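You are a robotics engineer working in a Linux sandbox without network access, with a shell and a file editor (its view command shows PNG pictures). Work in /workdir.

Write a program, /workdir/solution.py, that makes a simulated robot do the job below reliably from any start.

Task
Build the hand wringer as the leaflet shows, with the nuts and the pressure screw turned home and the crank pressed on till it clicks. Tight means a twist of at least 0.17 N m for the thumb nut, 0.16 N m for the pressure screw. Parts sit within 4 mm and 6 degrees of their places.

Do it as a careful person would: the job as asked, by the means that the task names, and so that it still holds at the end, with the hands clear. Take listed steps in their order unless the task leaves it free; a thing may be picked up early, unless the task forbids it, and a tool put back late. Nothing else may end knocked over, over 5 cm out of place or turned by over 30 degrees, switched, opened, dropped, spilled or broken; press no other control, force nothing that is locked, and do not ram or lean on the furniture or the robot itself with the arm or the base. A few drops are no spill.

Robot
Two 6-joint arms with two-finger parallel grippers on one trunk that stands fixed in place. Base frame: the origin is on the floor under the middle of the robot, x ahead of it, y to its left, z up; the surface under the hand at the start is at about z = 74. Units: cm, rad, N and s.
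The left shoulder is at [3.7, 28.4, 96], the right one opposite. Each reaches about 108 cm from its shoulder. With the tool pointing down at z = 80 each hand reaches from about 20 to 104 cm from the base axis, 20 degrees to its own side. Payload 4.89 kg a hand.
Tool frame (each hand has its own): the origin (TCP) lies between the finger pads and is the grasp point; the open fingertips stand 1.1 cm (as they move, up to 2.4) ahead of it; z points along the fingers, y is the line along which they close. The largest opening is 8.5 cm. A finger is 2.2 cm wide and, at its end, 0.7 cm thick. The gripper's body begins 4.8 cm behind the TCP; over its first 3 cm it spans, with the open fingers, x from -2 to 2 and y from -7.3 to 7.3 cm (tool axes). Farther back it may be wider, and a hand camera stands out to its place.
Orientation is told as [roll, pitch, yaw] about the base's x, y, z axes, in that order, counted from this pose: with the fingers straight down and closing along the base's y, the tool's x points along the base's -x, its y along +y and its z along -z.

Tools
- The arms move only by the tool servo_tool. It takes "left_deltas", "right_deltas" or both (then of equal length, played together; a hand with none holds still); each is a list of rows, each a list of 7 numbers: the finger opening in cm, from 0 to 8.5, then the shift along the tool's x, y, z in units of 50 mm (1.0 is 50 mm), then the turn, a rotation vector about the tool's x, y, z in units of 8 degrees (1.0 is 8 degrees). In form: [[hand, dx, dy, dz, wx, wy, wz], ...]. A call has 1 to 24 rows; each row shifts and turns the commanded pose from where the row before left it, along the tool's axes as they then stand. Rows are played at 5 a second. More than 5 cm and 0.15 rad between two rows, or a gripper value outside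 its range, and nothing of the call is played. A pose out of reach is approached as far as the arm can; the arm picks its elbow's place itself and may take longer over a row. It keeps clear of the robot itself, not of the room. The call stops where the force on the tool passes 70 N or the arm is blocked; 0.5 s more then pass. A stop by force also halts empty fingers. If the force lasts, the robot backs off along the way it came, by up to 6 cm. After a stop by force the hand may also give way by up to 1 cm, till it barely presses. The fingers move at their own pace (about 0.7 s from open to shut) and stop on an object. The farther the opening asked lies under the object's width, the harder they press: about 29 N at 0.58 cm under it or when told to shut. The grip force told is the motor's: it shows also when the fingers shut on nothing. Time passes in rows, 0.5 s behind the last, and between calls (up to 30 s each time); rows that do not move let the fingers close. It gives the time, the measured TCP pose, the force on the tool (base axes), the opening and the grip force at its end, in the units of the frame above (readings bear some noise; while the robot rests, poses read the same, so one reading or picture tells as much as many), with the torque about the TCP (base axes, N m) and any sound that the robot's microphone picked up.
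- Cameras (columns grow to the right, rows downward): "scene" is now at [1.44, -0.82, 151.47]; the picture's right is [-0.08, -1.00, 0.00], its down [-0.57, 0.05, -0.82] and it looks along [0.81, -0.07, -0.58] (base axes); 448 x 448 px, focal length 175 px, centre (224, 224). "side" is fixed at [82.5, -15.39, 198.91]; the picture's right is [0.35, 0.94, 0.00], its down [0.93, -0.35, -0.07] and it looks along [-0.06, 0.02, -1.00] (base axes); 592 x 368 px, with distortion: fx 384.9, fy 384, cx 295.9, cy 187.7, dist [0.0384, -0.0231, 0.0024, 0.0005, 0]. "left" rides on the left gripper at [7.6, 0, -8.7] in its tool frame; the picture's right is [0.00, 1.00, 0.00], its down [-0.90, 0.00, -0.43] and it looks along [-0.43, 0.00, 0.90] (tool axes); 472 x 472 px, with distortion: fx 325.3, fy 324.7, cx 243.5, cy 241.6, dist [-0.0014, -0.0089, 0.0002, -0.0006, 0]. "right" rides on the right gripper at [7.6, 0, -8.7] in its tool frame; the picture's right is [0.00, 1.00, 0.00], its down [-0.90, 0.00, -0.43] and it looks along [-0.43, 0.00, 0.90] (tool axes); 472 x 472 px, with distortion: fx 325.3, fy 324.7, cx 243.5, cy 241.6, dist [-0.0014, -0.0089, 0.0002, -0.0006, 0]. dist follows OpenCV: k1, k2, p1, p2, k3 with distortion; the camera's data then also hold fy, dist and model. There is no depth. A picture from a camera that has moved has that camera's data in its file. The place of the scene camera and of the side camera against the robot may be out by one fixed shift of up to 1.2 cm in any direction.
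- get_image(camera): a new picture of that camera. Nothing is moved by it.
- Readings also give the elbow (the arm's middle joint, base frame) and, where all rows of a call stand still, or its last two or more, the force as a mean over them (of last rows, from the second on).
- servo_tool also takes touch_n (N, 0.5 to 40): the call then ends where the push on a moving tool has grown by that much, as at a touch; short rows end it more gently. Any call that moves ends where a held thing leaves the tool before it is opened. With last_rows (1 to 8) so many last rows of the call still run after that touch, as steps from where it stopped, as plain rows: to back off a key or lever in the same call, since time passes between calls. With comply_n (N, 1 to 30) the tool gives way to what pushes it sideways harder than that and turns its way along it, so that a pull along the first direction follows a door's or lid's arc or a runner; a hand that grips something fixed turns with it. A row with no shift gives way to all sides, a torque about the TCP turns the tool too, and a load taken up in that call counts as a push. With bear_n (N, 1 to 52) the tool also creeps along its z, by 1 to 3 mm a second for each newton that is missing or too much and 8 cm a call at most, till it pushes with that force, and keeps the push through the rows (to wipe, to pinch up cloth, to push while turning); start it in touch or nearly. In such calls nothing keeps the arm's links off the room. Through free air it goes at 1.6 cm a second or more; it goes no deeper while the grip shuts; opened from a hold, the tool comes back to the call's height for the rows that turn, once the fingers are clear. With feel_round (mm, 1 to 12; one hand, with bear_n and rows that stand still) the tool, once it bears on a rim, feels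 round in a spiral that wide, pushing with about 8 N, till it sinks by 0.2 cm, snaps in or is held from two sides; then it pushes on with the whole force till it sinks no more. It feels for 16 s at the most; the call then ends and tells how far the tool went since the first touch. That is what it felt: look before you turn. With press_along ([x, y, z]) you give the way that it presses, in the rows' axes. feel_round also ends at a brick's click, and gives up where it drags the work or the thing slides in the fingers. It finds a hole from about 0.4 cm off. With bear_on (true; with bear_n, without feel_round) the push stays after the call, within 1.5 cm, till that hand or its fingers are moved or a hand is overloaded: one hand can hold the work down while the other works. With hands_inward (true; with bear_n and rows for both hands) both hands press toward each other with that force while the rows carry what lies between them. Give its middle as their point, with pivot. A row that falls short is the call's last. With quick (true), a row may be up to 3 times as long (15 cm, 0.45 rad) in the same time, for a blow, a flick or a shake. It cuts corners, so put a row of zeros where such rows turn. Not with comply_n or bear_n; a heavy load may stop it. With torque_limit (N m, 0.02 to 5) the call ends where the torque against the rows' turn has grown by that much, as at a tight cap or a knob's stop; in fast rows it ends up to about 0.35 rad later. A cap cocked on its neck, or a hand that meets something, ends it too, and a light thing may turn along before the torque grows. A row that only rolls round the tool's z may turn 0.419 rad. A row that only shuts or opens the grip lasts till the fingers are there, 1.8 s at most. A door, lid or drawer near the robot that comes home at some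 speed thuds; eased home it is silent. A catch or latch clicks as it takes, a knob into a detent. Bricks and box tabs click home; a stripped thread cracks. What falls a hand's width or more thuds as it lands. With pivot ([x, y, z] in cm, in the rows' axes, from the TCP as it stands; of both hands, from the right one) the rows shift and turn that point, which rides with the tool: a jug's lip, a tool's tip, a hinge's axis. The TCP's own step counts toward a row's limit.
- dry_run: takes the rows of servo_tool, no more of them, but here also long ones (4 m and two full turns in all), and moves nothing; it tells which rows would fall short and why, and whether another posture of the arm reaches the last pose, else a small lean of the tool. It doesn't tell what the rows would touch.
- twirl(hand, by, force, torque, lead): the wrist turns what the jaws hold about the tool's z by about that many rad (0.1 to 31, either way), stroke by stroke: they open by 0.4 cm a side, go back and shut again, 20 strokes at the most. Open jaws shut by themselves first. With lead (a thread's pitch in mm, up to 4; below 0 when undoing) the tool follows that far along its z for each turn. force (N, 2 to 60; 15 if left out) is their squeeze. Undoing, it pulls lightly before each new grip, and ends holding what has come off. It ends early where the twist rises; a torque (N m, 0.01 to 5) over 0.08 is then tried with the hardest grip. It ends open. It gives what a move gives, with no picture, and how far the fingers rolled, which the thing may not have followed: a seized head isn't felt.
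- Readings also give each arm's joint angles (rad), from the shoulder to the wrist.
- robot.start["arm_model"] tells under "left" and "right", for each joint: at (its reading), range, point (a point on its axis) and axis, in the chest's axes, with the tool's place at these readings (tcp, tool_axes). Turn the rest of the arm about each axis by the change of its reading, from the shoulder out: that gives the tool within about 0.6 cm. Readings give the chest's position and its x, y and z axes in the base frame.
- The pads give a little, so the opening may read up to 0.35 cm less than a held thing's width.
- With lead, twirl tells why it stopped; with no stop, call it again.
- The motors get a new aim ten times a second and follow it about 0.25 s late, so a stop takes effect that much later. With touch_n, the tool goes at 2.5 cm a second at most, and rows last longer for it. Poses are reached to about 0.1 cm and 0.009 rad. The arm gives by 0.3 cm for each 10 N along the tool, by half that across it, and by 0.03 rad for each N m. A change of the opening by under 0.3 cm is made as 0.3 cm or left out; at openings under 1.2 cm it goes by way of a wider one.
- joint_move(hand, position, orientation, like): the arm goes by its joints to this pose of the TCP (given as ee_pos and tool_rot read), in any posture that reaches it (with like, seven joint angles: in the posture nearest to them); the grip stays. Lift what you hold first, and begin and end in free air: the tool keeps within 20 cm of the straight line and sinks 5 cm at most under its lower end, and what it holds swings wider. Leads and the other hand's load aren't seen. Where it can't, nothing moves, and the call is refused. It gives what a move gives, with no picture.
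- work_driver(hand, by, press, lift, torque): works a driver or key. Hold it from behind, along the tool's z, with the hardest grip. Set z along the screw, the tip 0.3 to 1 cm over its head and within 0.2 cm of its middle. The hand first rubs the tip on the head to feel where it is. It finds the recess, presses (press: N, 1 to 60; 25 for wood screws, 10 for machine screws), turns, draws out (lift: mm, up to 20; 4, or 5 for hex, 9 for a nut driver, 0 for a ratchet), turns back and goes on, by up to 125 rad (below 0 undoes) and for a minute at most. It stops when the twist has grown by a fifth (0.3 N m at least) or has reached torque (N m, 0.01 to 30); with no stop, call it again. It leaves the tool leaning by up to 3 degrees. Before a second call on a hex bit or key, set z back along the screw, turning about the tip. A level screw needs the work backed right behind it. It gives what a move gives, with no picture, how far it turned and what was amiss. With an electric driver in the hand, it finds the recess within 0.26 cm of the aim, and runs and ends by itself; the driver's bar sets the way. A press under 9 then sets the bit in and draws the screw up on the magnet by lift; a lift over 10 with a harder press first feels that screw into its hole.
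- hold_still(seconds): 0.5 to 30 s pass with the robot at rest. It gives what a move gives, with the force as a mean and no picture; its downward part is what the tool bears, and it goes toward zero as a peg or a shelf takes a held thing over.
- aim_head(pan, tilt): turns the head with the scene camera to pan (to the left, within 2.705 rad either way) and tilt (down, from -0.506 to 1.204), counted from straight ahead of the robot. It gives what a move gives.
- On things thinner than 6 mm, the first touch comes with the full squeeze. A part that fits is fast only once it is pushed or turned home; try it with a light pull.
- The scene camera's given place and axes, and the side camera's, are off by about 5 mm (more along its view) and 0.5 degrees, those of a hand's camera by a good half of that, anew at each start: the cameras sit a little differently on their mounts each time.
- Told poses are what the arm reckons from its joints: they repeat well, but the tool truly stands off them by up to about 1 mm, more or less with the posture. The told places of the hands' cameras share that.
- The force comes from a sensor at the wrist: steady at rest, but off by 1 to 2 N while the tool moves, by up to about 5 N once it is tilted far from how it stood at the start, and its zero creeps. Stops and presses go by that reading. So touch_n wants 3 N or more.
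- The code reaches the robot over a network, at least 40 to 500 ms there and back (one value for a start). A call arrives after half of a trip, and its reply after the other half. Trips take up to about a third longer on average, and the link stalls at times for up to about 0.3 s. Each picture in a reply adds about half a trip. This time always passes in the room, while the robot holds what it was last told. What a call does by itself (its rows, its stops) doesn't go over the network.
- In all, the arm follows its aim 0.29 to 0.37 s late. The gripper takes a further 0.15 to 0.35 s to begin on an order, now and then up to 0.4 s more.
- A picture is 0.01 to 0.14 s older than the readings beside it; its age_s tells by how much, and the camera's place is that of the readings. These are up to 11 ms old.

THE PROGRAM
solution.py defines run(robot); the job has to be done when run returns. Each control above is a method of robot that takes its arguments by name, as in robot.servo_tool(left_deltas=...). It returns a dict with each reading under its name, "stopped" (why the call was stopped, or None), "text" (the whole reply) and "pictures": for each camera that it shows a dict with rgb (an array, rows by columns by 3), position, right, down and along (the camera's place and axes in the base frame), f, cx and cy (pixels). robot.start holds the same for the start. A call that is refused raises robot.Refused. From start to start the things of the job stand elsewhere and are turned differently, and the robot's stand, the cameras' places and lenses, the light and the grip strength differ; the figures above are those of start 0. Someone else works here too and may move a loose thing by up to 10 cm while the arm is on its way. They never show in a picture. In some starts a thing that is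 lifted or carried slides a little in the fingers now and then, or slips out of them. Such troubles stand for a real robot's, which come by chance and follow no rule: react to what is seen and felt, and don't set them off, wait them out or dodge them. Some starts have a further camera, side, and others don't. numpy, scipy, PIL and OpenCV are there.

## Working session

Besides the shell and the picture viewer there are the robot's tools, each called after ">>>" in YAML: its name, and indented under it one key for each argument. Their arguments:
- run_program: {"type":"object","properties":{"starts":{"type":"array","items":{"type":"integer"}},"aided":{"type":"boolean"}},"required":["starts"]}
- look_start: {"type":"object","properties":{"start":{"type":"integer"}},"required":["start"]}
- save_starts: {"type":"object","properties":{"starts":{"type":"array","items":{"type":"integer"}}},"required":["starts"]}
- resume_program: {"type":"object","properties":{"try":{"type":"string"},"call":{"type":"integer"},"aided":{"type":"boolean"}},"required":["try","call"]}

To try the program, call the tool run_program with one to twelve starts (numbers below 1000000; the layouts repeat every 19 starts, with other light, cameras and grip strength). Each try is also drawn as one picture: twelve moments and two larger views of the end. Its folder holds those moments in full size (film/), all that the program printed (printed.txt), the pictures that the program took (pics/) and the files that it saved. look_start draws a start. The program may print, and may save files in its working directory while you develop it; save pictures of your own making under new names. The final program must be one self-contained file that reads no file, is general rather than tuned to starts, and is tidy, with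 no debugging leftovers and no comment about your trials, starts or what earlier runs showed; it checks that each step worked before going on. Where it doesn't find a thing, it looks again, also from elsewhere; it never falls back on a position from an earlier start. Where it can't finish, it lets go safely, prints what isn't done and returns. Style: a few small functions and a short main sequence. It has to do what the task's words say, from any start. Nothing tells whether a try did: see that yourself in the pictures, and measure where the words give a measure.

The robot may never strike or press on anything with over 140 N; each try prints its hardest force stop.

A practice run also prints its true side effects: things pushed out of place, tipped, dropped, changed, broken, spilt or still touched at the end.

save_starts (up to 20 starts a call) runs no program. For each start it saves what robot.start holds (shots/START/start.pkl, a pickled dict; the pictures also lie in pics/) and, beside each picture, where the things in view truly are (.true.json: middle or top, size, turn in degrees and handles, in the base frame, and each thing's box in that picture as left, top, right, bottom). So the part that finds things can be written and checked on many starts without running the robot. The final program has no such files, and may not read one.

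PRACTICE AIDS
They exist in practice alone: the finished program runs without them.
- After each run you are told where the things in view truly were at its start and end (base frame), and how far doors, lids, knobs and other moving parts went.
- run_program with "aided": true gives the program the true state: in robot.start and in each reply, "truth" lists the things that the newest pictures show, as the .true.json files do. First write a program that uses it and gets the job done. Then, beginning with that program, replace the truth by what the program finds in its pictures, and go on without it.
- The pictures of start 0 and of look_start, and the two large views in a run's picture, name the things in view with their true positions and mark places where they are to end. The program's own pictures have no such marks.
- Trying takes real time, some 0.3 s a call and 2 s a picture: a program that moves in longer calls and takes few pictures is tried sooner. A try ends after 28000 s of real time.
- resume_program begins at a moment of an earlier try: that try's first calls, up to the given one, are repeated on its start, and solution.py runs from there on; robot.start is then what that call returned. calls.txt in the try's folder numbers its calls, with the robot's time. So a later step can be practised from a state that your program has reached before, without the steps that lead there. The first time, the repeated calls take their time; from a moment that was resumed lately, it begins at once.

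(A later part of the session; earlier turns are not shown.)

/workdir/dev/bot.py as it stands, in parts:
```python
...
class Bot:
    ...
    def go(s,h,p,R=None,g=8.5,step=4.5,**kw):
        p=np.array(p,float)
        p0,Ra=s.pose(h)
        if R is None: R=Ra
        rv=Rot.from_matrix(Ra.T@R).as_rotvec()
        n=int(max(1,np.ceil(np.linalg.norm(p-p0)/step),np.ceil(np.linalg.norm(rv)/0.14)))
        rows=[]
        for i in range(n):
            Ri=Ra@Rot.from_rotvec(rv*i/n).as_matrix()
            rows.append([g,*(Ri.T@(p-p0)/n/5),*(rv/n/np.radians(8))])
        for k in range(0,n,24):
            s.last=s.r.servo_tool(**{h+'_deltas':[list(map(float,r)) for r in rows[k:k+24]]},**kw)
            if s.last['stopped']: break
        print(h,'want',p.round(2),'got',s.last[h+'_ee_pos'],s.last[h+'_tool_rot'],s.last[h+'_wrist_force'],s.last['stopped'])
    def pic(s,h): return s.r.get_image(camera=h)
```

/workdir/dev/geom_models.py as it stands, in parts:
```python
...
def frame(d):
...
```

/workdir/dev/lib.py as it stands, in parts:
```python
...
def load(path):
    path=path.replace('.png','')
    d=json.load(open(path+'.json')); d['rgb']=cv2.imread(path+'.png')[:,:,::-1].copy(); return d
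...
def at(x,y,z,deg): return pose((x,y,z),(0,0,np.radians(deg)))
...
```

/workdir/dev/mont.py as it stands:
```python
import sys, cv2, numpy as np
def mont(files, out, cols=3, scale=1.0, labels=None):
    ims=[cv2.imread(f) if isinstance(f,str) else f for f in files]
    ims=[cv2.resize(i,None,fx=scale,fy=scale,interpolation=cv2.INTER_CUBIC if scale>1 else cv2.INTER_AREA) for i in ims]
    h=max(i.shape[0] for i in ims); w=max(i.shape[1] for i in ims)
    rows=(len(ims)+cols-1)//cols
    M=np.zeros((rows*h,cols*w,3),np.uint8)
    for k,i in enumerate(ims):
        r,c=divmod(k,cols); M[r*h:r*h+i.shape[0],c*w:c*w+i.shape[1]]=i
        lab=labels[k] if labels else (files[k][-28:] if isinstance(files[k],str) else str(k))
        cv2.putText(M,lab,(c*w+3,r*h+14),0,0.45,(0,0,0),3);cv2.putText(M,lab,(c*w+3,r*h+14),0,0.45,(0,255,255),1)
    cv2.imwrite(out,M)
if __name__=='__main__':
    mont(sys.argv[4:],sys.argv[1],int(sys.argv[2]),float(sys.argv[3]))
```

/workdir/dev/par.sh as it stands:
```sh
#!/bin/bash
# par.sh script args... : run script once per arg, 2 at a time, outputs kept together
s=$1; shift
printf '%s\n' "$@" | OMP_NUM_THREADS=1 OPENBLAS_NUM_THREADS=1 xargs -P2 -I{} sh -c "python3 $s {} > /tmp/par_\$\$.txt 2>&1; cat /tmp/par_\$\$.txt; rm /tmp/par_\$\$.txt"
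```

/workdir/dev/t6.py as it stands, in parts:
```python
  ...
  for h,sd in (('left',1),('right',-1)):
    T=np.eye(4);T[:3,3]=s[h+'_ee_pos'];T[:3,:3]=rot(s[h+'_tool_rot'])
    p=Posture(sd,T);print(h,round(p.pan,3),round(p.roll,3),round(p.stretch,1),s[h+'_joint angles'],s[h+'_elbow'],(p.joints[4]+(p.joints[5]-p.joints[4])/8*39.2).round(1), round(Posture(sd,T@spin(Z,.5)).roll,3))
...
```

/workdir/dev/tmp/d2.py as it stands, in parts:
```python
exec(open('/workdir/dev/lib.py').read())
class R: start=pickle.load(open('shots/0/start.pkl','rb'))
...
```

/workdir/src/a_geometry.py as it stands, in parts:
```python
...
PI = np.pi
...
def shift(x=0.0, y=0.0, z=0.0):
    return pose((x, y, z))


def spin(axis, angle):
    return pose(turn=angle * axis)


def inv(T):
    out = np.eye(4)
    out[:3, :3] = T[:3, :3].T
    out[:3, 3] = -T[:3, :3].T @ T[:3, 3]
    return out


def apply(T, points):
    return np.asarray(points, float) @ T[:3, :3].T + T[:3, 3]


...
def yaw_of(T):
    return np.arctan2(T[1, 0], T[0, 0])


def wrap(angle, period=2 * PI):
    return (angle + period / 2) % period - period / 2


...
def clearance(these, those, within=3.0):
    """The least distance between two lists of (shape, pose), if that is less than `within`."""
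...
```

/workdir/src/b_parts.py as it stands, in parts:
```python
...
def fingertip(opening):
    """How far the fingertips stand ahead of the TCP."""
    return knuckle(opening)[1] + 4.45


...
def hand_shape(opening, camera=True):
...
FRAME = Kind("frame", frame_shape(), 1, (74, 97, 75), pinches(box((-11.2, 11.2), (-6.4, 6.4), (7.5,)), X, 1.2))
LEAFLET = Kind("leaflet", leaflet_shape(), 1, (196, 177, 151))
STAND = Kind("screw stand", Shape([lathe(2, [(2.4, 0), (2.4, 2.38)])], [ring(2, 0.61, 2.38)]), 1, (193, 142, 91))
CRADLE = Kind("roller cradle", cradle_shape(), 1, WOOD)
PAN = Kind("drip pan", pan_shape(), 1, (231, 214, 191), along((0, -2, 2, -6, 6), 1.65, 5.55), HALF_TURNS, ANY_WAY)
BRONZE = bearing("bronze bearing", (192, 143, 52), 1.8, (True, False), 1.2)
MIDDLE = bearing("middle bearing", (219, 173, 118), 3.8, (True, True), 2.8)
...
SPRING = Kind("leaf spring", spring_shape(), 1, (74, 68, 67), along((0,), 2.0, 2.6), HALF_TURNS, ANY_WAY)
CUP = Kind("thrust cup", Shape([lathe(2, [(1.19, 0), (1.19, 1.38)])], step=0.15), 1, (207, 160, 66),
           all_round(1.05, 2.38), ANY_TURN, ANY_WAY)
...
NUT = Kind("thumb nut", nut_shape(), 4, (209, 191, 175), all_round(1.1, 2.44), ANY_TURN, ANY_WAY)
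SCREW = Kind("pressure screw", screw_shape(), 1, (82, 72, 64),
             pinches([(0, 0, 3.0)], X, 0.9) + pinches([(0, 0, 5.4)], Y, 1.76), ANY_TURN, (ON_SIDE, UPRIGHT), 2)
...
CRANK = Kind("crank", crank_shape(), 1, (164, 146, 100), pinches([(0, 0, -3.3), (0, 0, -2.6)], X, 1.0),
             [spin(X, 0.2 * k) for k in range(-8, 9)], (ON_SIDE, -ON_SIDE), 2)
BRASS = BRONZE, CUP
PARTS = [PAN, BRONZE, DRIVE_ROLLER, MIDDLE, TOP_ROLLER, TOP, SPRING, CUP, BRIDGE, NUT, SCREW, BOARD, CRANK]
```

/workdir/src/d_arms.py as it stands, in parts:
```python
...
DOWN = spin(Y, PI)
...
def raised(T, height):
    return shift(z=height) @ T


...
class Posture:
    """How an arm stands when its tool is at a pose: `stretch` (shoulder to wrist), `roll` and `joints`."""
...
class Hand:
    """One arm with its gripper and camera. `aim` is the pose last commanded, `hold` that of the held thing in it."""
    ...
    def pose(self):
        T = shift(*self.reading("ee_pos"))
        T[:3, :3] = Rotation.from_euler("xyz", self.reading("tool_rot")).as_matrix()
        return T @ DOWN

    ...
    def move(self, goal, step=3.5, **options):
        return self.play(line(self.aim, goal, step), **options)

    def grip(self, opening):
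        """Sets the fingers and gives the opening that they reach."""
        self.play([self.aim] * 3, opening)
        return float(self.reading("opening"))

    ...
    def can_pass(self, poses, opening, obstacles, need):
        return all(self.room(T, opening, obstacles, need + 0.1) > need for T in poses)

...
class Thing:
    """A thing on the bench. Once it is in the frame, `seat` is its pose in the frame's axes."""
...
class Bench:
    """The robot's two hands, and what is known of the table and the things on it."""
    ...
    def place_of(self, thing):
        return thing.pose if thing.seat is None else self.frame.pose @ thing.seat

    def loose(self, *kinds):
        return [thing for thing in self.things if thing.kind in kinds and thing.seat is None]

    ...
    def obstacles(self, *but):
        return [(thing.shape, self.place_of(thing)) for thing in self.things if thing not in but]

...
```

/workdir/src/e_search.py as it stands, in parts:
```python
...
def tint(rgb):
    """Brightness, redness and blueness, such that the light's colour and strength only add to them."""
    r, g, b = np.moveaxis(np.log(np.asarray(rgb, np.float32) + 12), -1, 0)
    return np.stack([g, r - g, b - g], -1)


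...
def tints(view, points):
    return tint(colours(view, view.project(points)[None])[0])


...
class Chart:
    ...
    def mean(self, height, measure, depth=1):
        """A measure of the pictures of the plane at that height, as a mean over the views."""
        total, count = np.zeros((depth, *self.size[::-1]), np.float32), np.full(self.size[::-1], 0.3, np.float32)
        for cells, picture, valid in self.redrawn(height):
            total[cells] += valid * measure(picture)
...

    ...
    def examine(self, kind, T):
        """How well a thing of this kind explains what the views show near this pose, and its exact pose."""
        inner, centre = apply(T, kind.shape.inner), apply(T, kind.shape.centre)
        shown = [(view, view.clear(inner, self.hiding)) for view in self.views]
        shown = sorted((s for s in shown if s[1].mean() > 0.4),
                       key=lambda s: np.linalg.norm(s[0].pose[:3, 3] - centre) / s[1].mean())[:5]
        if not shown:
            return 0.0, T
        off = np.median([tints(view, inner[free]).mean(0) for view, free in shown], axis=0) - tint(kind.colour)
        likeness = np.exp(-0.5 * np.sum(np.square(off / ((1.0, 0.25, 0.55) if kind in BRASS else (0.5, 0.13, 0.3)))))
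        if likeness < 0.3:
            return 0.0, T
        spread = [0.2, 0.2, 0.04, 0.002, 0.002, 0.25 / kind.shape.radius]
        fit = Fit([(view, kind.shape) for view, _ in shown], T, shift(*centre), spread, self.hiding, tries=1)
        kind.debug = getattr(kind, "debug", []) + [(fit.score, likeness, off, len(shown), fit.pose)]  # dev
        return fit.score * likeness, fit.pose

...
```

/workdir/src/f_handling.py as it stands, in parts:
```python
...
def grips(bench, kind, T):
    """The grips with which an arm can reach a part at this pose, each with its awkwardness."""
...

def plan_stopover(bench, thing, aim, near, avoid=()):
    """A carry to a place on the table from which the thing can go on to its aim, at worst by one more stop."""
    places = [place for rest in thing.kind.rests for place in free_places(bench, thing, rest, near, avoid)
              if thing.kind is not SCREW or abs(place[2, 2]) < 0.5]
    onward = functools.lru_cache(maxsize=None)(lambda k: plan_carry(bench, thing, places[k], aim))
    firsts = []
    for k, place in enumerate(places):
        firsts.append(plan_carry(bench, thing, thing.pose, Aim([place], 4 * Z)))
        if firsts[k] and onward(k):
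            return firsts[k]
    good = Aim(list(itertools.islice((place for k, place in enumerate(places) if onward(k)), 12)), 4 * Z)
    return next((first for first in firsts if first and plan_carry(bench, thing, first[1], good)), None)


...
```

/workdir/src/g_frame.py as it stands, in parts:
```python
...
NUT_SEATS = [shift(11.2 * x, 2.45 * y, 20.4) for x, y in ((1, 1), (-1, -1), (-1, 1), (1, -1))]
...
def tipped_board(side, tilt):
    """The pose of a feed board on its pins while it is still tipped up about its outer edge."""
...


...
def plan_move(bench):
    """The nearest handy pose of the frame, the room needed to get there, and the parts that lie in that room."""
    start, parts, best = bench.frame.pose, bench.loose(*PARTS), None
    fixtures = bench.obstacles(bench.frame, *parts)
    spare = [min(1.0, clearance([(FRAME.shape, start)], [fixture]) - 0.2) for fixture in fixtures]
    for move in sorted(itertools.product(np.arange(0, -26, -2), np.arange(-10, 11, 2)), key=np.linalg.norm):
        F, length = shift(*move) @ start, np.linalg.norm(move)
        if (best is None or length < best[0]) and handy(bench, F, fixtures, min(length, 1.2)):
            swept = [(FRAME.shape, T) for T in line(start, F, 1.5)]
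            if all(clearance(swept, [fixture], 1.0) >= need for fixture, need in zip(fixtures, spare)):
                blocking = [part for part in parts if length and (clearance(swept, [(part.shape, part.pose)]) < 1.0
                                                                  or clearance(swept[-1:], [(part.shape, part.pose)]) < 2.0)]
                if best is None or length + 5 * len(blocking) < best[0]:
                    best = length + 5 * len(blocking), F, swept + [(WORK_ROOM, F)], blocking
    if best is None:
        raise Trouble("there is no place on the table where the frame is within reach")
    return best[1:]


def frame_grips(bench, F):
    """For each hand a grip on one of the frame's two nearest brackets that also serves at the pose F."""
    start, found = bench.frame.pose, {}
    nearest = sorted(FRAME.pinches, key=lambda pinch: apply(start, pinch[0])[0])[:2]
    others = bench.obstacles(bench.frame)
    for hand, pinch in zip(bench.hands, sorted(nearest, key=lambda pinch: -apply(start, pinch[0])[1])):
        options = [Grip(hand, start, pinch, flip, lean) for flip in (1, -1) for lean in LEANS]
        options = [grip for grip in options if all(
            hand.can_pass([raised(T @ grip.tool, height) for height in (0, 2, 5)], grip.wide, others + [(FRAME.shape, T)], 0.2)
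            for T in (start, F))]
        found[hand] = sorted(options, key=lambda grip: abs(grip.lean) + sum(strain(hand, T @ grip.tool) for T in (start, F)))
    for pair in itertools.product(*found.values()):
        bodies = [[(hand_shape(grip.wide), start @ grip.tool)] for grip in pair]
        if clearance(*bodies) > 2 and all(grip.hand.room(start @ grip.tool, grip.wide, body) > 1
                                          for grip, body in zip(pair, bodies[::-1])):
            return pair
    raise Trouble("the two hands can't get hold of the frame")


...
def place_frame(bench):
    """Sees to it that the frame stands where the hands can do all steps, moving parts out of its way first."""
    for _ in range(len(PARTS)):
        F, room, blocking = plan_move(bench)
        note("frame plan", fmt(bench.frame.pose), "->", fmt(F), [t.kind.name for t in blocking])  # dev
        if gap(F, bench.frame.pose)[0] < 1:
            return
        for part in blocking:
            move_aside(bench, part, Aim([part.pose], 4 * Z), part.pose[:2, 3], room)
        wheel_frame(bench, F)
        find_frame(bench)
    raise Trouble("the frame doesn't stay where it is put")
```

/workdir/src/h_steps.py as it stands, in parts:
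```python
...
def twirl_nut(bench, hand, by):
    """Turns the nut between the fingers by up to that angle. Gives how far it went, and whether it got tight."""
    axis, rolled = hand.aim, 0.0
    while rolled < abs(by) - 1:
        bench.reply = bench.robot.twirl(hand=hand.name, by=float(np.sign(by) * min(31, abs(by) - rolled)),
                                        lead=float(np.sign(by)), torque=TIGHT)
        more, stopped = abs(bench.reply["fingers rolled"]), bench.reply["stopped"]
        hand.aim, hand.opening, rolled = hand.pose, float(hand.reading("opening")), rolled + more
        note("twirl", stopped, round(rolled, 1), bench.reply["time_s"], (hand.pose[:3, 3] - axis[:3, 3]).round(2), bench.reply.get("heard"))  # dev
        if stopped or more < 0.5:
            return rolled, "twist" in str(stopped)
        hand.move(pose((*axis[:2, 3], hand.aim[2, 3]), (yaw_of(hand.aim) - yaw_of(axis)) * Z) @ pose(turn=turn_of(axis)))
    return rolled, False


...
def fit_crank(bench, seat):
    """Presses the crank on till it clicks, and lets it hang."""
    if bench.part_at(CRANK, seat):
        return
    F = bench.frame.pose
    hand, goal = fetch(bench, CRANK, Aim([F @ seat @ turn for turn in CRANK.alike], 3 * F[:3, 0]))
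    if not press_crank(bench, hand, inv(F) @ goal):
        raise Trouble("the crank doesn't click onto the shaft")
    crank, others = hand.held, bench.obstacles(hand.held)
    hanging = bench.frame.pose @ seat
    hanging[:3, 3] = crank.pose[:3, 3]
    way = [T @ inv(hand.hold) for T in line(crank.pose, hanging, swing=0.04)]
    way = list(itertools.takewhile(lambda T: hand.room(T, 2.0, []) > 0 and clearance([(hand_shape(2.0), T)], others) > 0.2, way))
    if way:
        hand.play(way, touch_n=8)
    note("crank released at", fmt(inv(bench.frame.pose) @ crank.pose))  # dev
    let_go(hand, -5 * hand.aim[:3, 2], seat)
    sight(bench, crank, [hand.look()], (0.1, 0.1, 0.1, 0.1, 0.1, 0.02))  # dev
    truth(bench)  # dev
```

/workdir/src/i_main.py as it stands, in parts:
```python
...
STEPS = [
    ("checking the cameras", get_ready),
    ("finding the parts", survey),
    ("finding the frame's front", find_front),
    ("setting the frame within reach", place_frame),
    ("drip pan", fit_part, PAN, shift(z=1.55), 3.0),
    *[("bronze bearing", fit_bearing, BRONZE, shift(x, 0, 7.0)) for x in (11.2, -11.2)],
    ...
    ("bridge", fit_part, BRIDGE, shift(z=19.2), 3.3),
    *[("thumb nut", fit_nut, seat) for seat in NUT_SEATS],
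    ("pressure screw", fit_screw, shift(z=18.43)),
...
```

```bash
cd /workdir; python3 - <<'E'
p='src/e_search.py';s=open(p).read()
s=s.replace('''        off = np.median([tints(view, inner[free]).mean(0) for view, free in shown], axis=0) - tint(kind.colour)
''','''        seen = sorted((tints(view, inner[free]).mean(0) for view, free in shown), key=lambda shade: shade[0])
        off = np.median(seen[:3] if kind in BRASS else seen, axis=0) - tint(kind.colour)
''')
open(p,'w').write(s)
p='src/b_parts.py';s=open(p).read()
s=s.replace("(192, 143, 52)","(185, 134, 48)").replace("(207, 160, 66)","(198, 150, 60)")
open(p,'w').write(s)
E
cat > dev/mock.py <<'E'
"kinematic mock: plans the whole job on a surveyed layout"
exec(open('/workdir/dev/lib.py').read())
import copy,types,traceback
V='-v' in sys.argv
class Mock:
    class Refused(Exception): pass
    def __init__(s):
        s.start=pickle.load(open('/workdir/shots/0/start.pkl','rb'));s.T={n:pose((42,58*k,110),.3*k*Z)@DOWN for n,k in (('left',1),('right',-1))};s.open={'left':8.5,'right':8.5};s.block={'left':0,'right':0};s.t=0;s.calls=0;s.pics=0
        s.start.update(s.reply())
    def reply(s,**kw):
        r=dict(stopped=None,time_s=round(s.t,1));s.calls+=1
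        for n,T in s.T.items():
            r[n+'_ee_pos']=T[:3,3];r[n+'_tool_rot']=Rotation.from_matrix((T@inv(DOWN))[:3,:3]).as_euler('xyz');r[n+'_opening']=max(s.open[n],s.block[n])
            r[n+'_wrist_force']=r[n+'_torque']=np.zeros(3);r[n+'_grasp_force']=0
        return {**r,**kw}
    def servo_tool(s,left_deltas=None,right_deltas=None,**o):
        for n,rows in (('left',left_deltas),('right',right_deltas)):
            for r in rows or ():
                d,w=np.array(r[1:4])*5,np.radians(np.array(r[4:])*8)
                roll=np.abs(d).max()<1e-6 and np.abs(w[:2]).max()<1e-6
                assert 0<=r[0]<=8.5 and np.linalg.norm(d)<=5 and np.linalg.norm(w)<=(.419 if roll else .15),r
                s.T[n]=s.T[n]@pose(d,w);s.open[n]=r[0];check(n)
        assert 1<=len(left_deltas or right_deltas)<=24
        s.t+=.2*len(left_deltas or right_deltas)+.9;return s.reply()
    def twirl(s,hand,**k): s.t+=160;s.open[hand]=3.2;return s.reply(**{'stopped':'twist','fingers rolled':37})
def check(n):
    h=B.hands[n=='right'];T=R.T[n];P=Posture(h.side,T)
    if not P.sound: WORST.append((-9,STEP,n,'unsound',round(P.stretch,1),round(P.roll,2)))
    if not FAST:
        for t in B.things:
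            if t is not h.held:
                c=clearance([(hand_shape(round(max(R.open[n],R.block[n]),1)),T)],[(t.shape,B.place_of(t))],.1)
                if c<-.25 and t is not BUSY[0]: WORST.append((round(c,2),STEP,n,t.kind.name))
def note(*a):
    if V and a[0] in ('carry','poke','crank released at') or a[0] in ('stopover','frame plan','TROUBLE'): print('  ',*a)
log=show=truth=save=lambda *a,**k:None
def look(self):
    R.t+=1.5;R.pics+=1;return types.SimpleNamespace(tool=self.pose,opening=self.width)
Hand.look=look
def sight(bench,thing,views,spread): return types.SimpleNamespace(pose=bench.place_of(thing),score=.6,evidence=99,step=np.zeros(6))
def sight_held(hand,view): hand.held.pose=hand.pose@hand.hold
def find_frame(bench): pass
def look_again(bench,t): pass
_close=close_on
def close_on(hand,take,grip,thing):
    BUSY[0]=thing;R.block[hand.name]=grip.width;_close(hand,take,grip,thing)
_lg=let_go
def let_go(hand,*a,**k):
    _lg(hand,*a,**k);R.block[hand.name]=0
def press(hand,goal,way,limit,done):
    hand.move(goal,1);B.reply['heard']='snap';return 0
_pb=push_bearing
def push_bearing(b,t,s): BUSY[0]=t;_pb(b,t,s)
_wind=wind;_ss=screw_stroke
def screw_stroke(b,h,sc,slow):
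    R.block[h.name]=5.2;_ss(b,h,sc,slow);R.block[h.name]=0;return sc.seat[2,3]<18.5
_bring=bring
def bring(*a,**k):
    h,s=_bring(*a,**k);B.reply['stopped']='touch';return h,s
K={k.name:k for k in globals().values() if isinstance(k,Kind)}
FAST='-f' in sys.argv
for s in [int(a) for a in sys.argv[1:] if a[0]!='-']:
    R=Mock();B=Bench(R);th,B.rim=pickle.load(open('/workdir/dev/tmp/lay_%d.pk'%s,'rb'))[:2]
    B.things=[Thing(K[n],T) for n,T in th];B.frame=B.loose(FRAME)[0];WORST=[];BUSY=[None]
    yaw=np.radians([o['yaw'] for o in json.load(open(glob.glob('/workdir/shots/%d/pics/*scene.true.json'%s)[0]))['things'] if 'frame' in o['name']][0])
    if abs(wrap(yaw_of(B.frame.pose)-yaw))>1: B.frame.pose=B.frame.pose@spin(Z,PI)
    print('layout',s);t0=time.time()
    for STEP,step,*args in STEPS[3:]+[('end',clear_hands)]:
        t1=time.time();R.block={'left':0,'right':0}
        try: globals()[step.__name__](B,*args)
        except Trouble as e:
            print('   FAIL',STEP,e)
            for h in B.hands: h.held=None
        except Exception: traceback.print_exc(file=sys.stdout);break
        if time.time()-t1>15: print('   slow',STEP,round(time.time()-t1))
    seen=set()
    for w in sorted(WORST):
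        if w[1:4] not in seen: seen.add(w[1:4]);print('   hit',w)
    print('   sim',round(R.t),'calls',R.calls,'pics',R.pics,'cpu',round(time.time()-t0))
E
time python3 dev/mock.py 0 -v
```

```text
layout 0
   frame plan [ 87.98 -12.01  74.09] [  0.1   0.1 -90.8] -> [ 73.98 -22.01  74.09] [  0.1   0.1 -90.8] ['top bearing', 'bronze bearing', 'top bearing', 'thumb nut', 'bronze bearing', 'crank', 'pressure screw']
   stopover top bearing right 0 [ 68.78 -31.38  73.95] [ 0.  -0.  71.2] -> [ 62.  -53.8  74. ] [0. 0. 0.]
   stopover bronze bearing right 0 [ 66.   -24.18  73.95] [ 0.   0.  73.8] -> [70.   1.2 74. ] [ 0.  0. 90.]
   stopover top bearing right -0.2 [ 72.37 -24.39  73.95] [  -0.     0.  -141.9] -> [ 97.  -30.8  74. ] [ 0.  0. 90.]
   stopover thumb nut right 1.0 [ 63.89 -16.29  74.  ] [ -0.   -0.  169.5] -> [101.  -24.8  74. ] [0. 0. 0.]
   stopover bronze bearing left 0.8 [73.12 -6.93 74.03] [   0.    -0.  -173.4] -> [99.   4.2 74. ] [   0.    0. -135.]
   stopover crank right -0.6 [ 86.7  -30.94  75.09] [-90.  -0.  12.] -> [100.79 -44.32  75.09] [-90.   0. -45.]
   stopover pressure screw right -0.4 [ 74.64 -13.09  74.88] [ 90.   -0.  -15.2] -> [ 97.02 -36.8   74.88] [90.  0. 90.]
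   frame plan [ 73.98 -22.01  74.09] [  0.1   0.1 -90.8] -> [ 73.98 -22.01  74.09] [  0.1   0.1 -90.8] []
   carry drip pan right 0 [0.   0.   1.65] [ 73.97 -22.02  78.49] [-179.9    0.   -90.8]
   carry bronze bearing right 0 [0.  0.  1.2] [ 73.77 -33.24  95.43] [1.799e+02 1.000e-01 1.792e+02]
   poke right [11.2  -1.25 10.44] [180.   57.3 -90. ] 2
   carry bronze bearing left -0.6 [0.  0.  1.2] [ 73.21 -10.83  95.67] [179.9  34.5 179.1]
   poke left [-11.2   -1.25  10.44] [180.   57.3 -90. ] 7
   carry drive roller left 0 [ 0.3  0.  -0.3] [ 73.28 -22.32  83.87] [ 1.455e+02 -1.000e-01  8.910e+01]
   carry middle bearing right 0 [0.  0.  2.8] [ 73.77 -33.24  97.03] [1.799e+02 1.000e-01 1.792e+02]
   poke right [11.2  -1.25 14.29] [180.   57.3 -90. ] 2
   carry middle bearing right 0 [0.  0.  2.8] [ 74.1  -10.85  97.06] [1.799e+02 1.000e-01 1.792e+02]
   poke right [-11.2   -1.25  14.29] [180.   57.3 -90. ] 7
   carry top roller right -0.2 [ 1.   0.  -0.3] [ 73.96 -21.33  88.1 ] [-179.9   11.5  -90.8]
   carry top bearing right -0.2 [0.  0.  1.8] [ 73.45 -33.24  96.2 ] [179.9  11.6 179.1]
   poke right [11.2  -1.25 17.14] [180.   57.3 -90. ] 4
   carry top bearing right 0 [0.  0.  1.8] [ 74.1  -10.84  96.06] [1.799e+02 1.000e-01 1.792e+02]
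   poke right [-11.2   -1.25  17.14] [180.   57.3 -90. ] 7
   carry leaf spring left 0.4 [0. 0. 2.] [ 73.95 -21.41  92.38] [-179.9  -22.9  -90.9]
   carry thrust cup right 0 [0.   0.   1.05] [ 73.94 -22.04  93.8 ] [1.799e+02 1.000e-01 1.792e+02]
   carry bridge left -0.8 [0.  0.  1.1] [ 73.95 -20.96  95.99] [179.8  45.7  89. ]
   carry thumb nut right 0 [0.  0.  1.1] [ 76.21 -33.28  97.79] [1.799e+02 1.000e-01 1.792e+02]
   carry thumb nut right 0 [0.  0.  1.1] [ 71.65 -10.81  97.81] [ 1.800e+02  1.000e-01 -1.508e+02]
   carry thumb nut right 0 [0.  0.  1.1] [ 76.54 -10.88  97.82] [1.799e+02 1.000e-01 1.792e+02]
   stopover thumb nut right -0.6 [101.  -24.8  74. ] [0. 0. 0.] -> [ 62.  -37.8  74. ] [0. 0. 0.]
   carry thumb nut right 0 [0.  0.  1.1] [ 71.32 -33.21  97.78] [1.799e+02 1.000e-01 1.792e+02]
   stopover pressure screw right -0.2 [ 97.02 -36.8   74.88] [90.  0. 90.] -> [ 63.   -36.83  74.88] [90.  0.  0.]
   carry pressure screw right 0.6 [0. 0. 3.] [ 72.05 -22.02  98.21] [179.9  55.7 179. ]
   carry feed board right -0.2 [0.   0.   0.95] [ 80.78 -22.41  85.42] [163.8  11.1 -94. ]
   carry feed board right 0 [0.   0.   0.95] [ 67.05 -21.93  85.3 ] [-1.616e+02  1.000e-01 -9.080e+01]
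   carry crank right -0.4 [ 0.   0.  -3.3] [ 69.53 -37.31  84.04] [179.9  32.8 179.1]
   crank released at [15.35 -0.    8.8 ] [-80.2   0.    0. ]
   sim 2005 calls 469 pics 116 cpu 23
real	0m23.766s
user	0m24.576s
sys	0m0.128s
```

```bash
cd /workdir; python3 - <<'E'
exec(open('/workdir/dev/lib.py').read())
places={'nutA':raised(NUT_SEATS[0],5),'nutB':raised(NUT_SEATS[2],5),'screw':shift(z=27),'board':shift(0,2,4.5)@tipped_board(1,.28),'board.24':shift(0,2,4.)@tipped_board(1,.24),'boardlean':shift(0,2,4.5)@tipped_board(1,.24)@spin(Y,.5),'boardlean-':shift(0,2,4.5)@tipped_board(1,.24)@spin(Y,-.5)}
for n,P in places.items():
    print('%-10s'%n,[max(x for x in range(50,100) if min(Posture(s,at(x,y,74,-90)@P@DOWN).stretch for s in (1,-1))<77.5) for y in (-24,-18,-12,-6,0,6)])
E
```

```text
nutA       [86, 86, 84, 83, 81, 78]
nutB       [81, 79, 76, 78, 81, 83]
screw      [86, 85, 83, 80, 77, 80]
board      [75, 73, 71, 69, 66, 69]
board.24   [76, 75, 73, 70, 67, 70]
boardlean  [79, 78, 77, 76, 74, 72]
boardlean- [74, 71, 69, 72, 74, 76]
```

```bash
cd /workdir; python3 - <<'E'
p='src/i_main.py';s=open(p).read()
l='    ("setting the frame within reach", place_frame),\n'
s=s.replace(l,'').replace('    *[("thumb nut"',l+'    *[("thumb nut"')
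open(p,'w').write(s)
p='src/g_frame.py';s=open(p).read()
s=s.replace('''    fixtures = bench.obstacles(bench.frame, *parts)
''','''    fixtures = [(thing.shape, thing.pose) for thing in bench.loose(LEAFLET, CRADLE, STAND)]
''')
s=s.replace('''    others = bench.obstacles(bench.frame)
    for hand, pinch''','''    built = [(FRAME.shape, np.eye(4))] + [(thing.shape, thing.seat) for thing in bench.things if thing.seat is not None]
    others = [(thing.shape, thing.pose) for thing in bench.loose(LEAFLET, CRADLE, STAND, *PARTS)]
    for hand, pinch''')
s=s.replace('''grip.wide, others + [(FRAME.shape, T)], 0.2)
''','''grip.wide,
                          others + [(shape, T @ seat) for shape, seat in built], 0.2)
''')
open(p,'w').write(s)
p='dev/mock.py';s=open(p).read()
s=s.replace("if V and a[0] in ('carry','poke','crank released at') or a[0] in ('stopover','frame plan','TROUBLE'): print('  ',*a)",
"""if V and a[0] in ('carry','poke','crank released at','stopover','frame plan'): print('  ',*a)
    elif a[0]=='stopover': print('   stop',a[1],end=';')
    elif a[0]=='frame plan' and a[1]!=a[3]: print('   frame',a[1].split(']')[0],a[3].split(']')[0],a[4])
    elif a[0]=='crank released at': print('   crank',a[1].split('[')[2].split()[0])""")
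open(p,'w').write(s)
E
dev/par.sh dev/mock.py 0 1 2 3 4 5 6 7 8 9 10 11 12 13 14 15 16 17 18
```

```text
layout 1
   crank -80.2
   sim 1598 calls 332 pics 87 cpu 13
layout 2
   stop pressure screw;   crank -80.2
   sim 1604 calls 342 pics 90 cpu 15
layout 3
   frame [ 82.98 -18.44  74.02 [ 72.98 -18.44  74.02 ['thumb nut', 'thumb nut']
   stop thumb nut;   stop thumb nut;   crank -80.2
   sim 1690 calls 373 pics 95 cpu 16
layout 4
   stop leaf spring;   frame [ 82.75 -18.12  73.95 [ 74.75 -18.12  73.95 ['thumb nut']
   stop thumb nut;   stop thumb nut;   stop pressure screw;   crank -80.2
   sim 1733 calls 392 pics 101 cpu 15
layout 5
   stop pressure screw;   crank -80.2
   sim 1635 calls 349 pics 90 cpu 16
layout 0
   stop leaf spring;   frame [ 87.98 -12.01  74.09 [ 71.98 -12.01  74.09 ['thumb nut', 'thumb nut', 'pressure screw']
   stop thumb nut;   stop thumb nut;   FAIL setting the frame within reach no hand can get the pressure screw to a better place
   FAIL thumb nut no hand can get the thumb nut to a better place
   slow thumb nut 41
   FAIL thumb nut no hand can get the thumb nut to a better place
   slow thumb nut 37
   FAIL pressure screw the left hand finds no clear way
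   FAIL feed board no hand can get the feed board to a better place
   crank -80.2
   hit (-9, 'thumb nut', 'right', 'unsound', np.float64(80.4), np.float64(0.08))
   sim 1157 calls 287 pics 82 cpu 98
layout 6
   frame [ 77.88 -23.98  74.1  [ 75.88 -25.98  74.1  []
   stop thumb nut;   crank -80.2
   hit (np.float64(-0.68), 'setting the frame within reach', 'left', 'bridge')
   sim 1698 calls 369 pics 92 cpu 17
layout 7
   frame [74.53  2.17 73.92 [66.53  2.17 73.92 ['thumb nut']
   stop thumb nut;   stop thumb nut;   stop pressure screw;   crank -80.2
   hit (np.float64(-0.25), 'setting the frame within reach', 'left', 'bridge')
   hit (np.float64(-0.25), 'setting the frame within reach', 'right', 'bridge')
   sim 1731 calls 382 pics 98 cpu 19
layout 8
   stop thumb nut;   stop pressure screw;   crank -80.2
   sim 1706 calls 364 pics 93 cpu 20
layout 9
   frame [68.97  1.54 74.   [66.97  1.54 74.   ['thumb nut']
   stop thumb nut;   crank -80.2
   sim 1639 calls 355 pics 92 cpu 15
layout 10
   frame [88.63 -5.77 73.93 [ 72.63 -13.77  73.93 ['thumb nut', 'thumb nut', 'thumb nut', 'thumb nut']
   stop thumb nut;   stop thumb nut;   stop thumb nut;   stop thumb nut;   FAIL thumb nut the right hand finds no clear way
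   FAIL thumb nut the right hand finds no clear way
   FAIL thumb nut the right hand finds no clear way
   FAIL pressure screw no hand can get the pressure screw to a better place
   crank -80.2
   sim 1027 calls 298 pics 84 cpu 18
layout 11
   stop bronze bearing;   stop pressure screw;   crank -80.2
   sim 1701 calls 369 pics 93 cpu 14
layout 12
   stop leaf spring;   frame [ 83.5  -17.97  73.93 [ 75.5  -23.97  73.93 ['thumb nut', 'crank']
   stop thumb nut;   stop crank;   stop pressure screw;   crank -80.2
   sim 1732 calls 392 pics 101 cpu 15
layout 13
   frame [ 78.03 -17.63  73.96 [ 74.03 -19.63  73.96 ['thumb nut']
   stop thumb nut;   crank -80.2
   sim 1642 calls 354 pics 92 cpu 14
layout 14
   stop bronze bearing;   frame [87.08 -6.88 73.98 [ 71.08 -12.88  73.98 ['thumb nut', 'thumb nut', 'crank', 'thumb nut']
   stop thumb nut;   stop thumb nut;   stop crank;   stop thumb nut;   stop thumb nut;   FAIL pressure screw no hand can get the pressure screw to a better place
   stop crank;   crank -80.2
   hit (np.float64(-0.26), 'setting the frame within reach', 'left', 'bridge')
   hit (np.float64(-0.26), 'setting the frame within reach', 'right', 'bridge')
   sim 1719 calls 372 pics 105 cpu 21
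layout 15
   frame [ 84.46 -14.7   74.03 [ 72.46 -12.7   74.03 ['thumb nut', 'thumb nut', 'thumb nut', 'thumb nut']
   stop thumb nut;   stop thumb nut;   stop thumb nut;   stop thumb nut;   stop pressure screw;   FAIL feed board no hand can get the feed board to a better place
   crank -68.8
   sim 1722 calls 389 pics 100 cpu 20
layout 16
   frame [ 80.07 -13.7   74.01 [ 72.07 -13.7   74.01 ['thumb nut', 'thumb nut']
   stop thumb nut;   stop thumb nut;   crank -80.2
   sim 1700 calls 377 pics 95 cpu 15
layout 17
   frame [81.38 -4.1  73.99 [ 71.38 -10.1   73.99 ['thumb nut', 'crank']
   stop thumb nut;   stop crank;   FAIL pressure screw no hand can get the pressure screw to a better place
   crank -80.2
   sim 1541 calls 311 pics 90 cpu 16
layout 18
   frame [68.43  1.47 74.03 [66.43  1.47 74.03 ['thumb nut']
   stop thumb nut;   crank -80.2
   sim 1681 calls 366 pics 92 cpu 16
```

```bash
cd /workdir; python3 - <<'E'
p='dev/mock.py';s=open(p).read()
s=s.replace("K={k.name","""def plot(B,title):
    im=np.full((330,560,3),255,np.uint8);px=lambda p:np.int32(np.c_[(60-p[:,1])*3.8,(120-p[:,0])*3.8])
    cv2.polylines(im,[px(B.rim)],True,(150,150,150))
    for t in B.things:
        if t.seat is None:
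            c=px(apply(t.pose,t.shape.corners));cv2.polylines(im,[cv2.convexHull(c)],True,(0,0,0) if t.kind not in (NUT,SCREW,CRANK) else (0,0,255));cv2.putText(im,t.kind.name.split()[-1][:3],tuple(c.mean(0).astype(int)),0,.35,(200,0,0))
    cv2.putText(im,title,(5,15),0,.5,(0,0,0));return im
K={k.name""",1)
s=s.replace("            print('   FAIL',STEP,e)\n","            print('   FAIL',STEP,e);cv2.imwrite('/workdir/dev/tmp/fail_%d.png'%s,plot(B,'%d %s'%(s,STEP)))\n            pickle.dump(([(t.kind.name,t.pose,t.seat) for t in B.things],B.rim),open('/workdir/dev/tmp/fail_%d.pk'%s,'wb'));break\n")
s=s.replace("            for h in B.hands: h.held=None\n","")
open(p,'w').write(s)
E
rm -f dev/tmp/fail_*; dev/par.sh "dev/mock.py -f -v" 0 10 14 15 17 | grep -B2 -A0 "FAIL\|layout" | cut -c1-170; python3 - <<'E'
import cv2,glob,numpy as np
I=[cv2.imread(f) for f in sorted(glob.glob('/workdir/dev/tmp/fail_*.png'))];I+=[I[0]*0]*(-len(I)%2)
cv2.imwrite('/workdir/dev/tmp/a.png',np.vstack([np.hstack(I[k:k+2]) for k in range(0,len(I),2)]))
E
```

```text
layout 0
--
   stopover thumb nut right 0 [ 63.89 -16.29  74.  ] [ -0.   -0.  169.5] -> [64.   8.2 74. ] [0. 0. 0.]
   stopover thumb nut left 0 [67.78 -4.72 73.98] [  0.   -0.  150.3] -> [68.  19.2 74. ] [0. 0. 0.]
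   FAIL setting the frame within reach no hand can get the pressure screw to a better place
   sim 655 calls 222 pics 63 cpu 11
layout 10
--
   carry thumb nut right 0 [0.  0.  1.1] [ 75.05 -24.95  97.65] [-179.9   -0.   179.9]
   carry thumb nut right 0 [0.  0.  1.1] [70.2  -2.54 97.63] [-180.    -0.  -150.1]
   FAIL thumb nut the right hand finds no clear way
   sim 908 calls 257 pics 72 cpu 12
layout 14
--
   stopover thumb nut right -0.2 [ 88.   -28.24  74.  ] [0. 0. 0.] -> [ 62.   -31.24  74.  ] [0. 0. 0.]
   carry thumb nut right 0 [0.  0.  1.1] [ 69.39 -24.22  97.7 ] [-179.9    0.3 -175.5]
   FAIL pressure screw no hand can get the pressure screw to a better place
   sim 1569 calls 320 pics 90 cpu 15
layout 15
--
   carry pressure screw right 0.6 [0. 0. 3.] [ 70.75 -13.56  98.16] [-179.9   55.7 -152.8]
   carry feed board right -0.2 [0.   0.   0.95] [ 79.25 -13.33  85.36] [163.8  11.  -96.1]
   FAIL feed board no hand can get the feed board to a better place
   sim 1682 calls 374 pics 96 cpu 16
layout 17
--
   carry thumb nut left 0 [0.  0.  1.1] [73.76  1.14 97.69] [180.    0.2 149.9]
   carry thumb nut right 0 [0.  0.  1.1] [ 68.84 -21.25  97.72] [-179.9    0.2  179.9]
   FAIL pressure screw no hand can get the pressure screw to a better place
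```

View /workdir/dev/tmp/a.png

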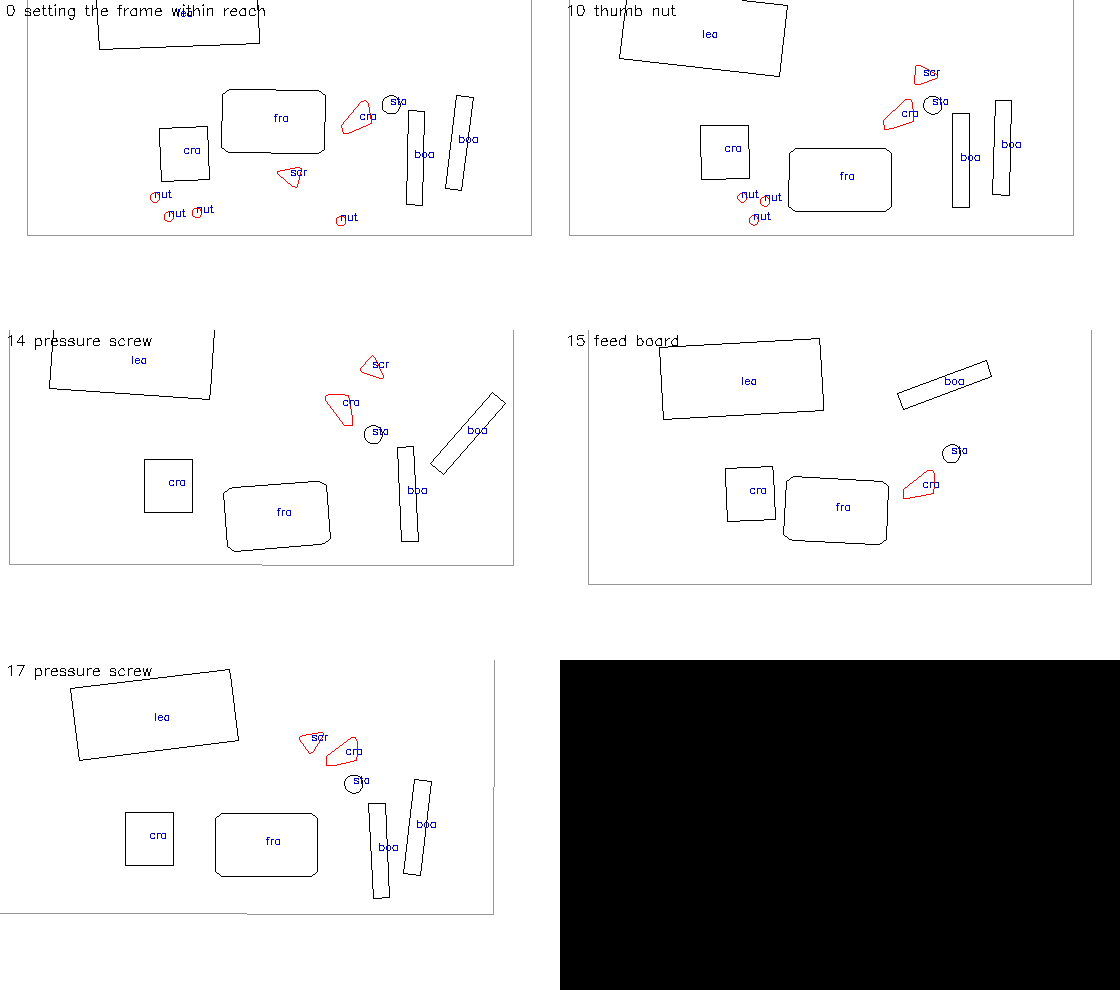

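```bash
cd /workdir; cat > dev/tmp/d4.py <<'E'
exec(open('/workdir/dev/lib.py').read())
class R: start=pickle.load(open('shots/0/start.pkl','rb'))
K={k.name:k for k in globals().values() if isinstance(k,Kind)}
for s in range(19):
    b=Bench(R);th,b.rim=pickle.load(open('dev/tmp/lay_%d.pk'%s,'rb'))[:2];b.things=[Thing(K[n],T) for n,T in th]
    for t in b.loose(*PARTS):
        c=apply(t.pose,t.shape.centre);d=min(np.hypot(c[0]-6,c[1]-42*k) for k in (1,-1))
        if d>88:
            G=[g for _,g in grips(b,t.kind,t.pose)];ok=[g for g in G if g.hand.can_pass([raised(t.pose@g.tool,h) for h in (0,2,5)],g.wide,b.obstacles(*b.loose(*PARTS))+[(t.shape,t.pose)],.05)]
            print(s,t.kind.name,c.round(),'dist',round(d),'yaw',round(np.degrees(yaw_of(t.pose))),'up',t.pose[2,:3].round(),'grips',len(G),len(ok))
for lean in 0,.4,.6,.8,1,1.17,1.3,1.45:
    f=lambda x,h:Posture(-1,pose((x,-42,74+h+.8*np.cos(lean)+1.1*np.sin(lean)))@spin(Y,-lean)@DOWN@shift(z=.8-fingertip(1)))
    print(lean,[max(x for x in np.arange(80,125,.5) if f(x,h).stretch<80.3)-6 for h in (.1,5)],'lowest joint',(f(100,.1).joints[:,2].min()-74).round(1))
E
python3 dev/tmp/d4.py; python3 - <<'E'
import pickle
d=pickle.load(open('/workdir/shots/0/start.pkl','rb'));print(d['arm_model']['right'])
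E
```

```text
2 drip pan [ 95. -47.  75.] dist 89 yaw 94 up [-0.  0.  1.] grips 74 64
2 pressure screw [ 94. -25.  75.] dist 90 yaw 94 up [ 0.  1. -0.] grips 7 2
4 pressure screw [101. -35.  75.] dist 95 yaw 101 up [ 0.  1. -0.] grips 10 6
10 pressure screw [100. -36.  75.] dist 94 yaw 176 up [-0.  1. -0.] grips 0 0
11 pressure screw [ 96. -20.  75.] dist 93 yaw 82 up [-0.  1.  0.] grips 10 2
12 pressure screw [ 99. -47.  75.] dist 93 yaw 27 up [-0.  1.  0.] grips 12 4
13 pressure screw [ 94. -62.  75.] dist 90 yaw -14 up [-0.  1. -0.] grips 12 12
14 feed board [ 93. -63.  74.] dist 89 yaw 139 up [-0. -0.  1.] grips 62 49
14 pressure screw [109. -38.  75.] dist 104 yaw 138 up [0. 1. 0.] grips 0 0
15 feed board [106. -41.  75.] dist 100 yaw -70 up [0. 0. 1.] grips 0 0
17 pressure screw [ 99. -23.  75.] dist 95 yaw -145 up [ 0.  1. -0.] grips 6 0
0 [np.float64(91.0), np.float64(90.5)] lowest joint 25.4
0.4 [np.float64(100.5), np.float64(100.0)] lowest joint 21.2
0.6 [np.float64(104.0), np.float64(104.0)] lowest joint 17.1
0.8 [np.float64(106.0), np.float64(106.5)] lowest joint 12.3
1 [np.float64(107.0), np.float64(107.5)] lowest joint 7.1
1.17 [np.float64(106.5), np.float64(107.5)] lowest joint 2.3
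1.3 [np.float64(105.5), np.float64(106.5)] lowest joint -1.3
1.45 [np.float64(103.0), np.float64(105.0)] lowest joint -5.5
{'at': [-0.17698, 0.3255, 0.0, 1.50325, 1.82911, 1.57167, -0.1775], 'range': [[-2.96706, 2.96706], [-1.65806, 1.95477], [0.0, 0.0], [0.03491, 2.86234], [-1.15192, 4.76475], [-2.96706, 2.96706], [-3.05433, 3.05433]], 'point': [[6.0, -42.0, 0.0], [8.43, -28.42, 0.0], [8.43, -28.42, 0.0], [19.5, -43.7, 40.27], [56.81, -50.38, 30.27], [59.05, -37.88, 30.27], [68.89, -39.65, 20.27]], 'axis': [[0.0, 0.0, 1.0], [0.1761, 0.9844, 0.0], [0.0, 0.0, 0.0], [0.1761, 0.9844, 0.0], [-0.1761, -0.9844, 0.0], [-0.9844, 0.1761, -0.0003], [0.0002, -0.0008, -1.0]], 'slides': [False, False, False, False, False, False, False], 'tcp': [68.9, -39.66, 6.07], 'tool_axes': [[-1.0, -0.0005, -0.0002], [-0.0005, 1.0, -0.0008], [0.0002, -0.0008, -1.0]]}
```

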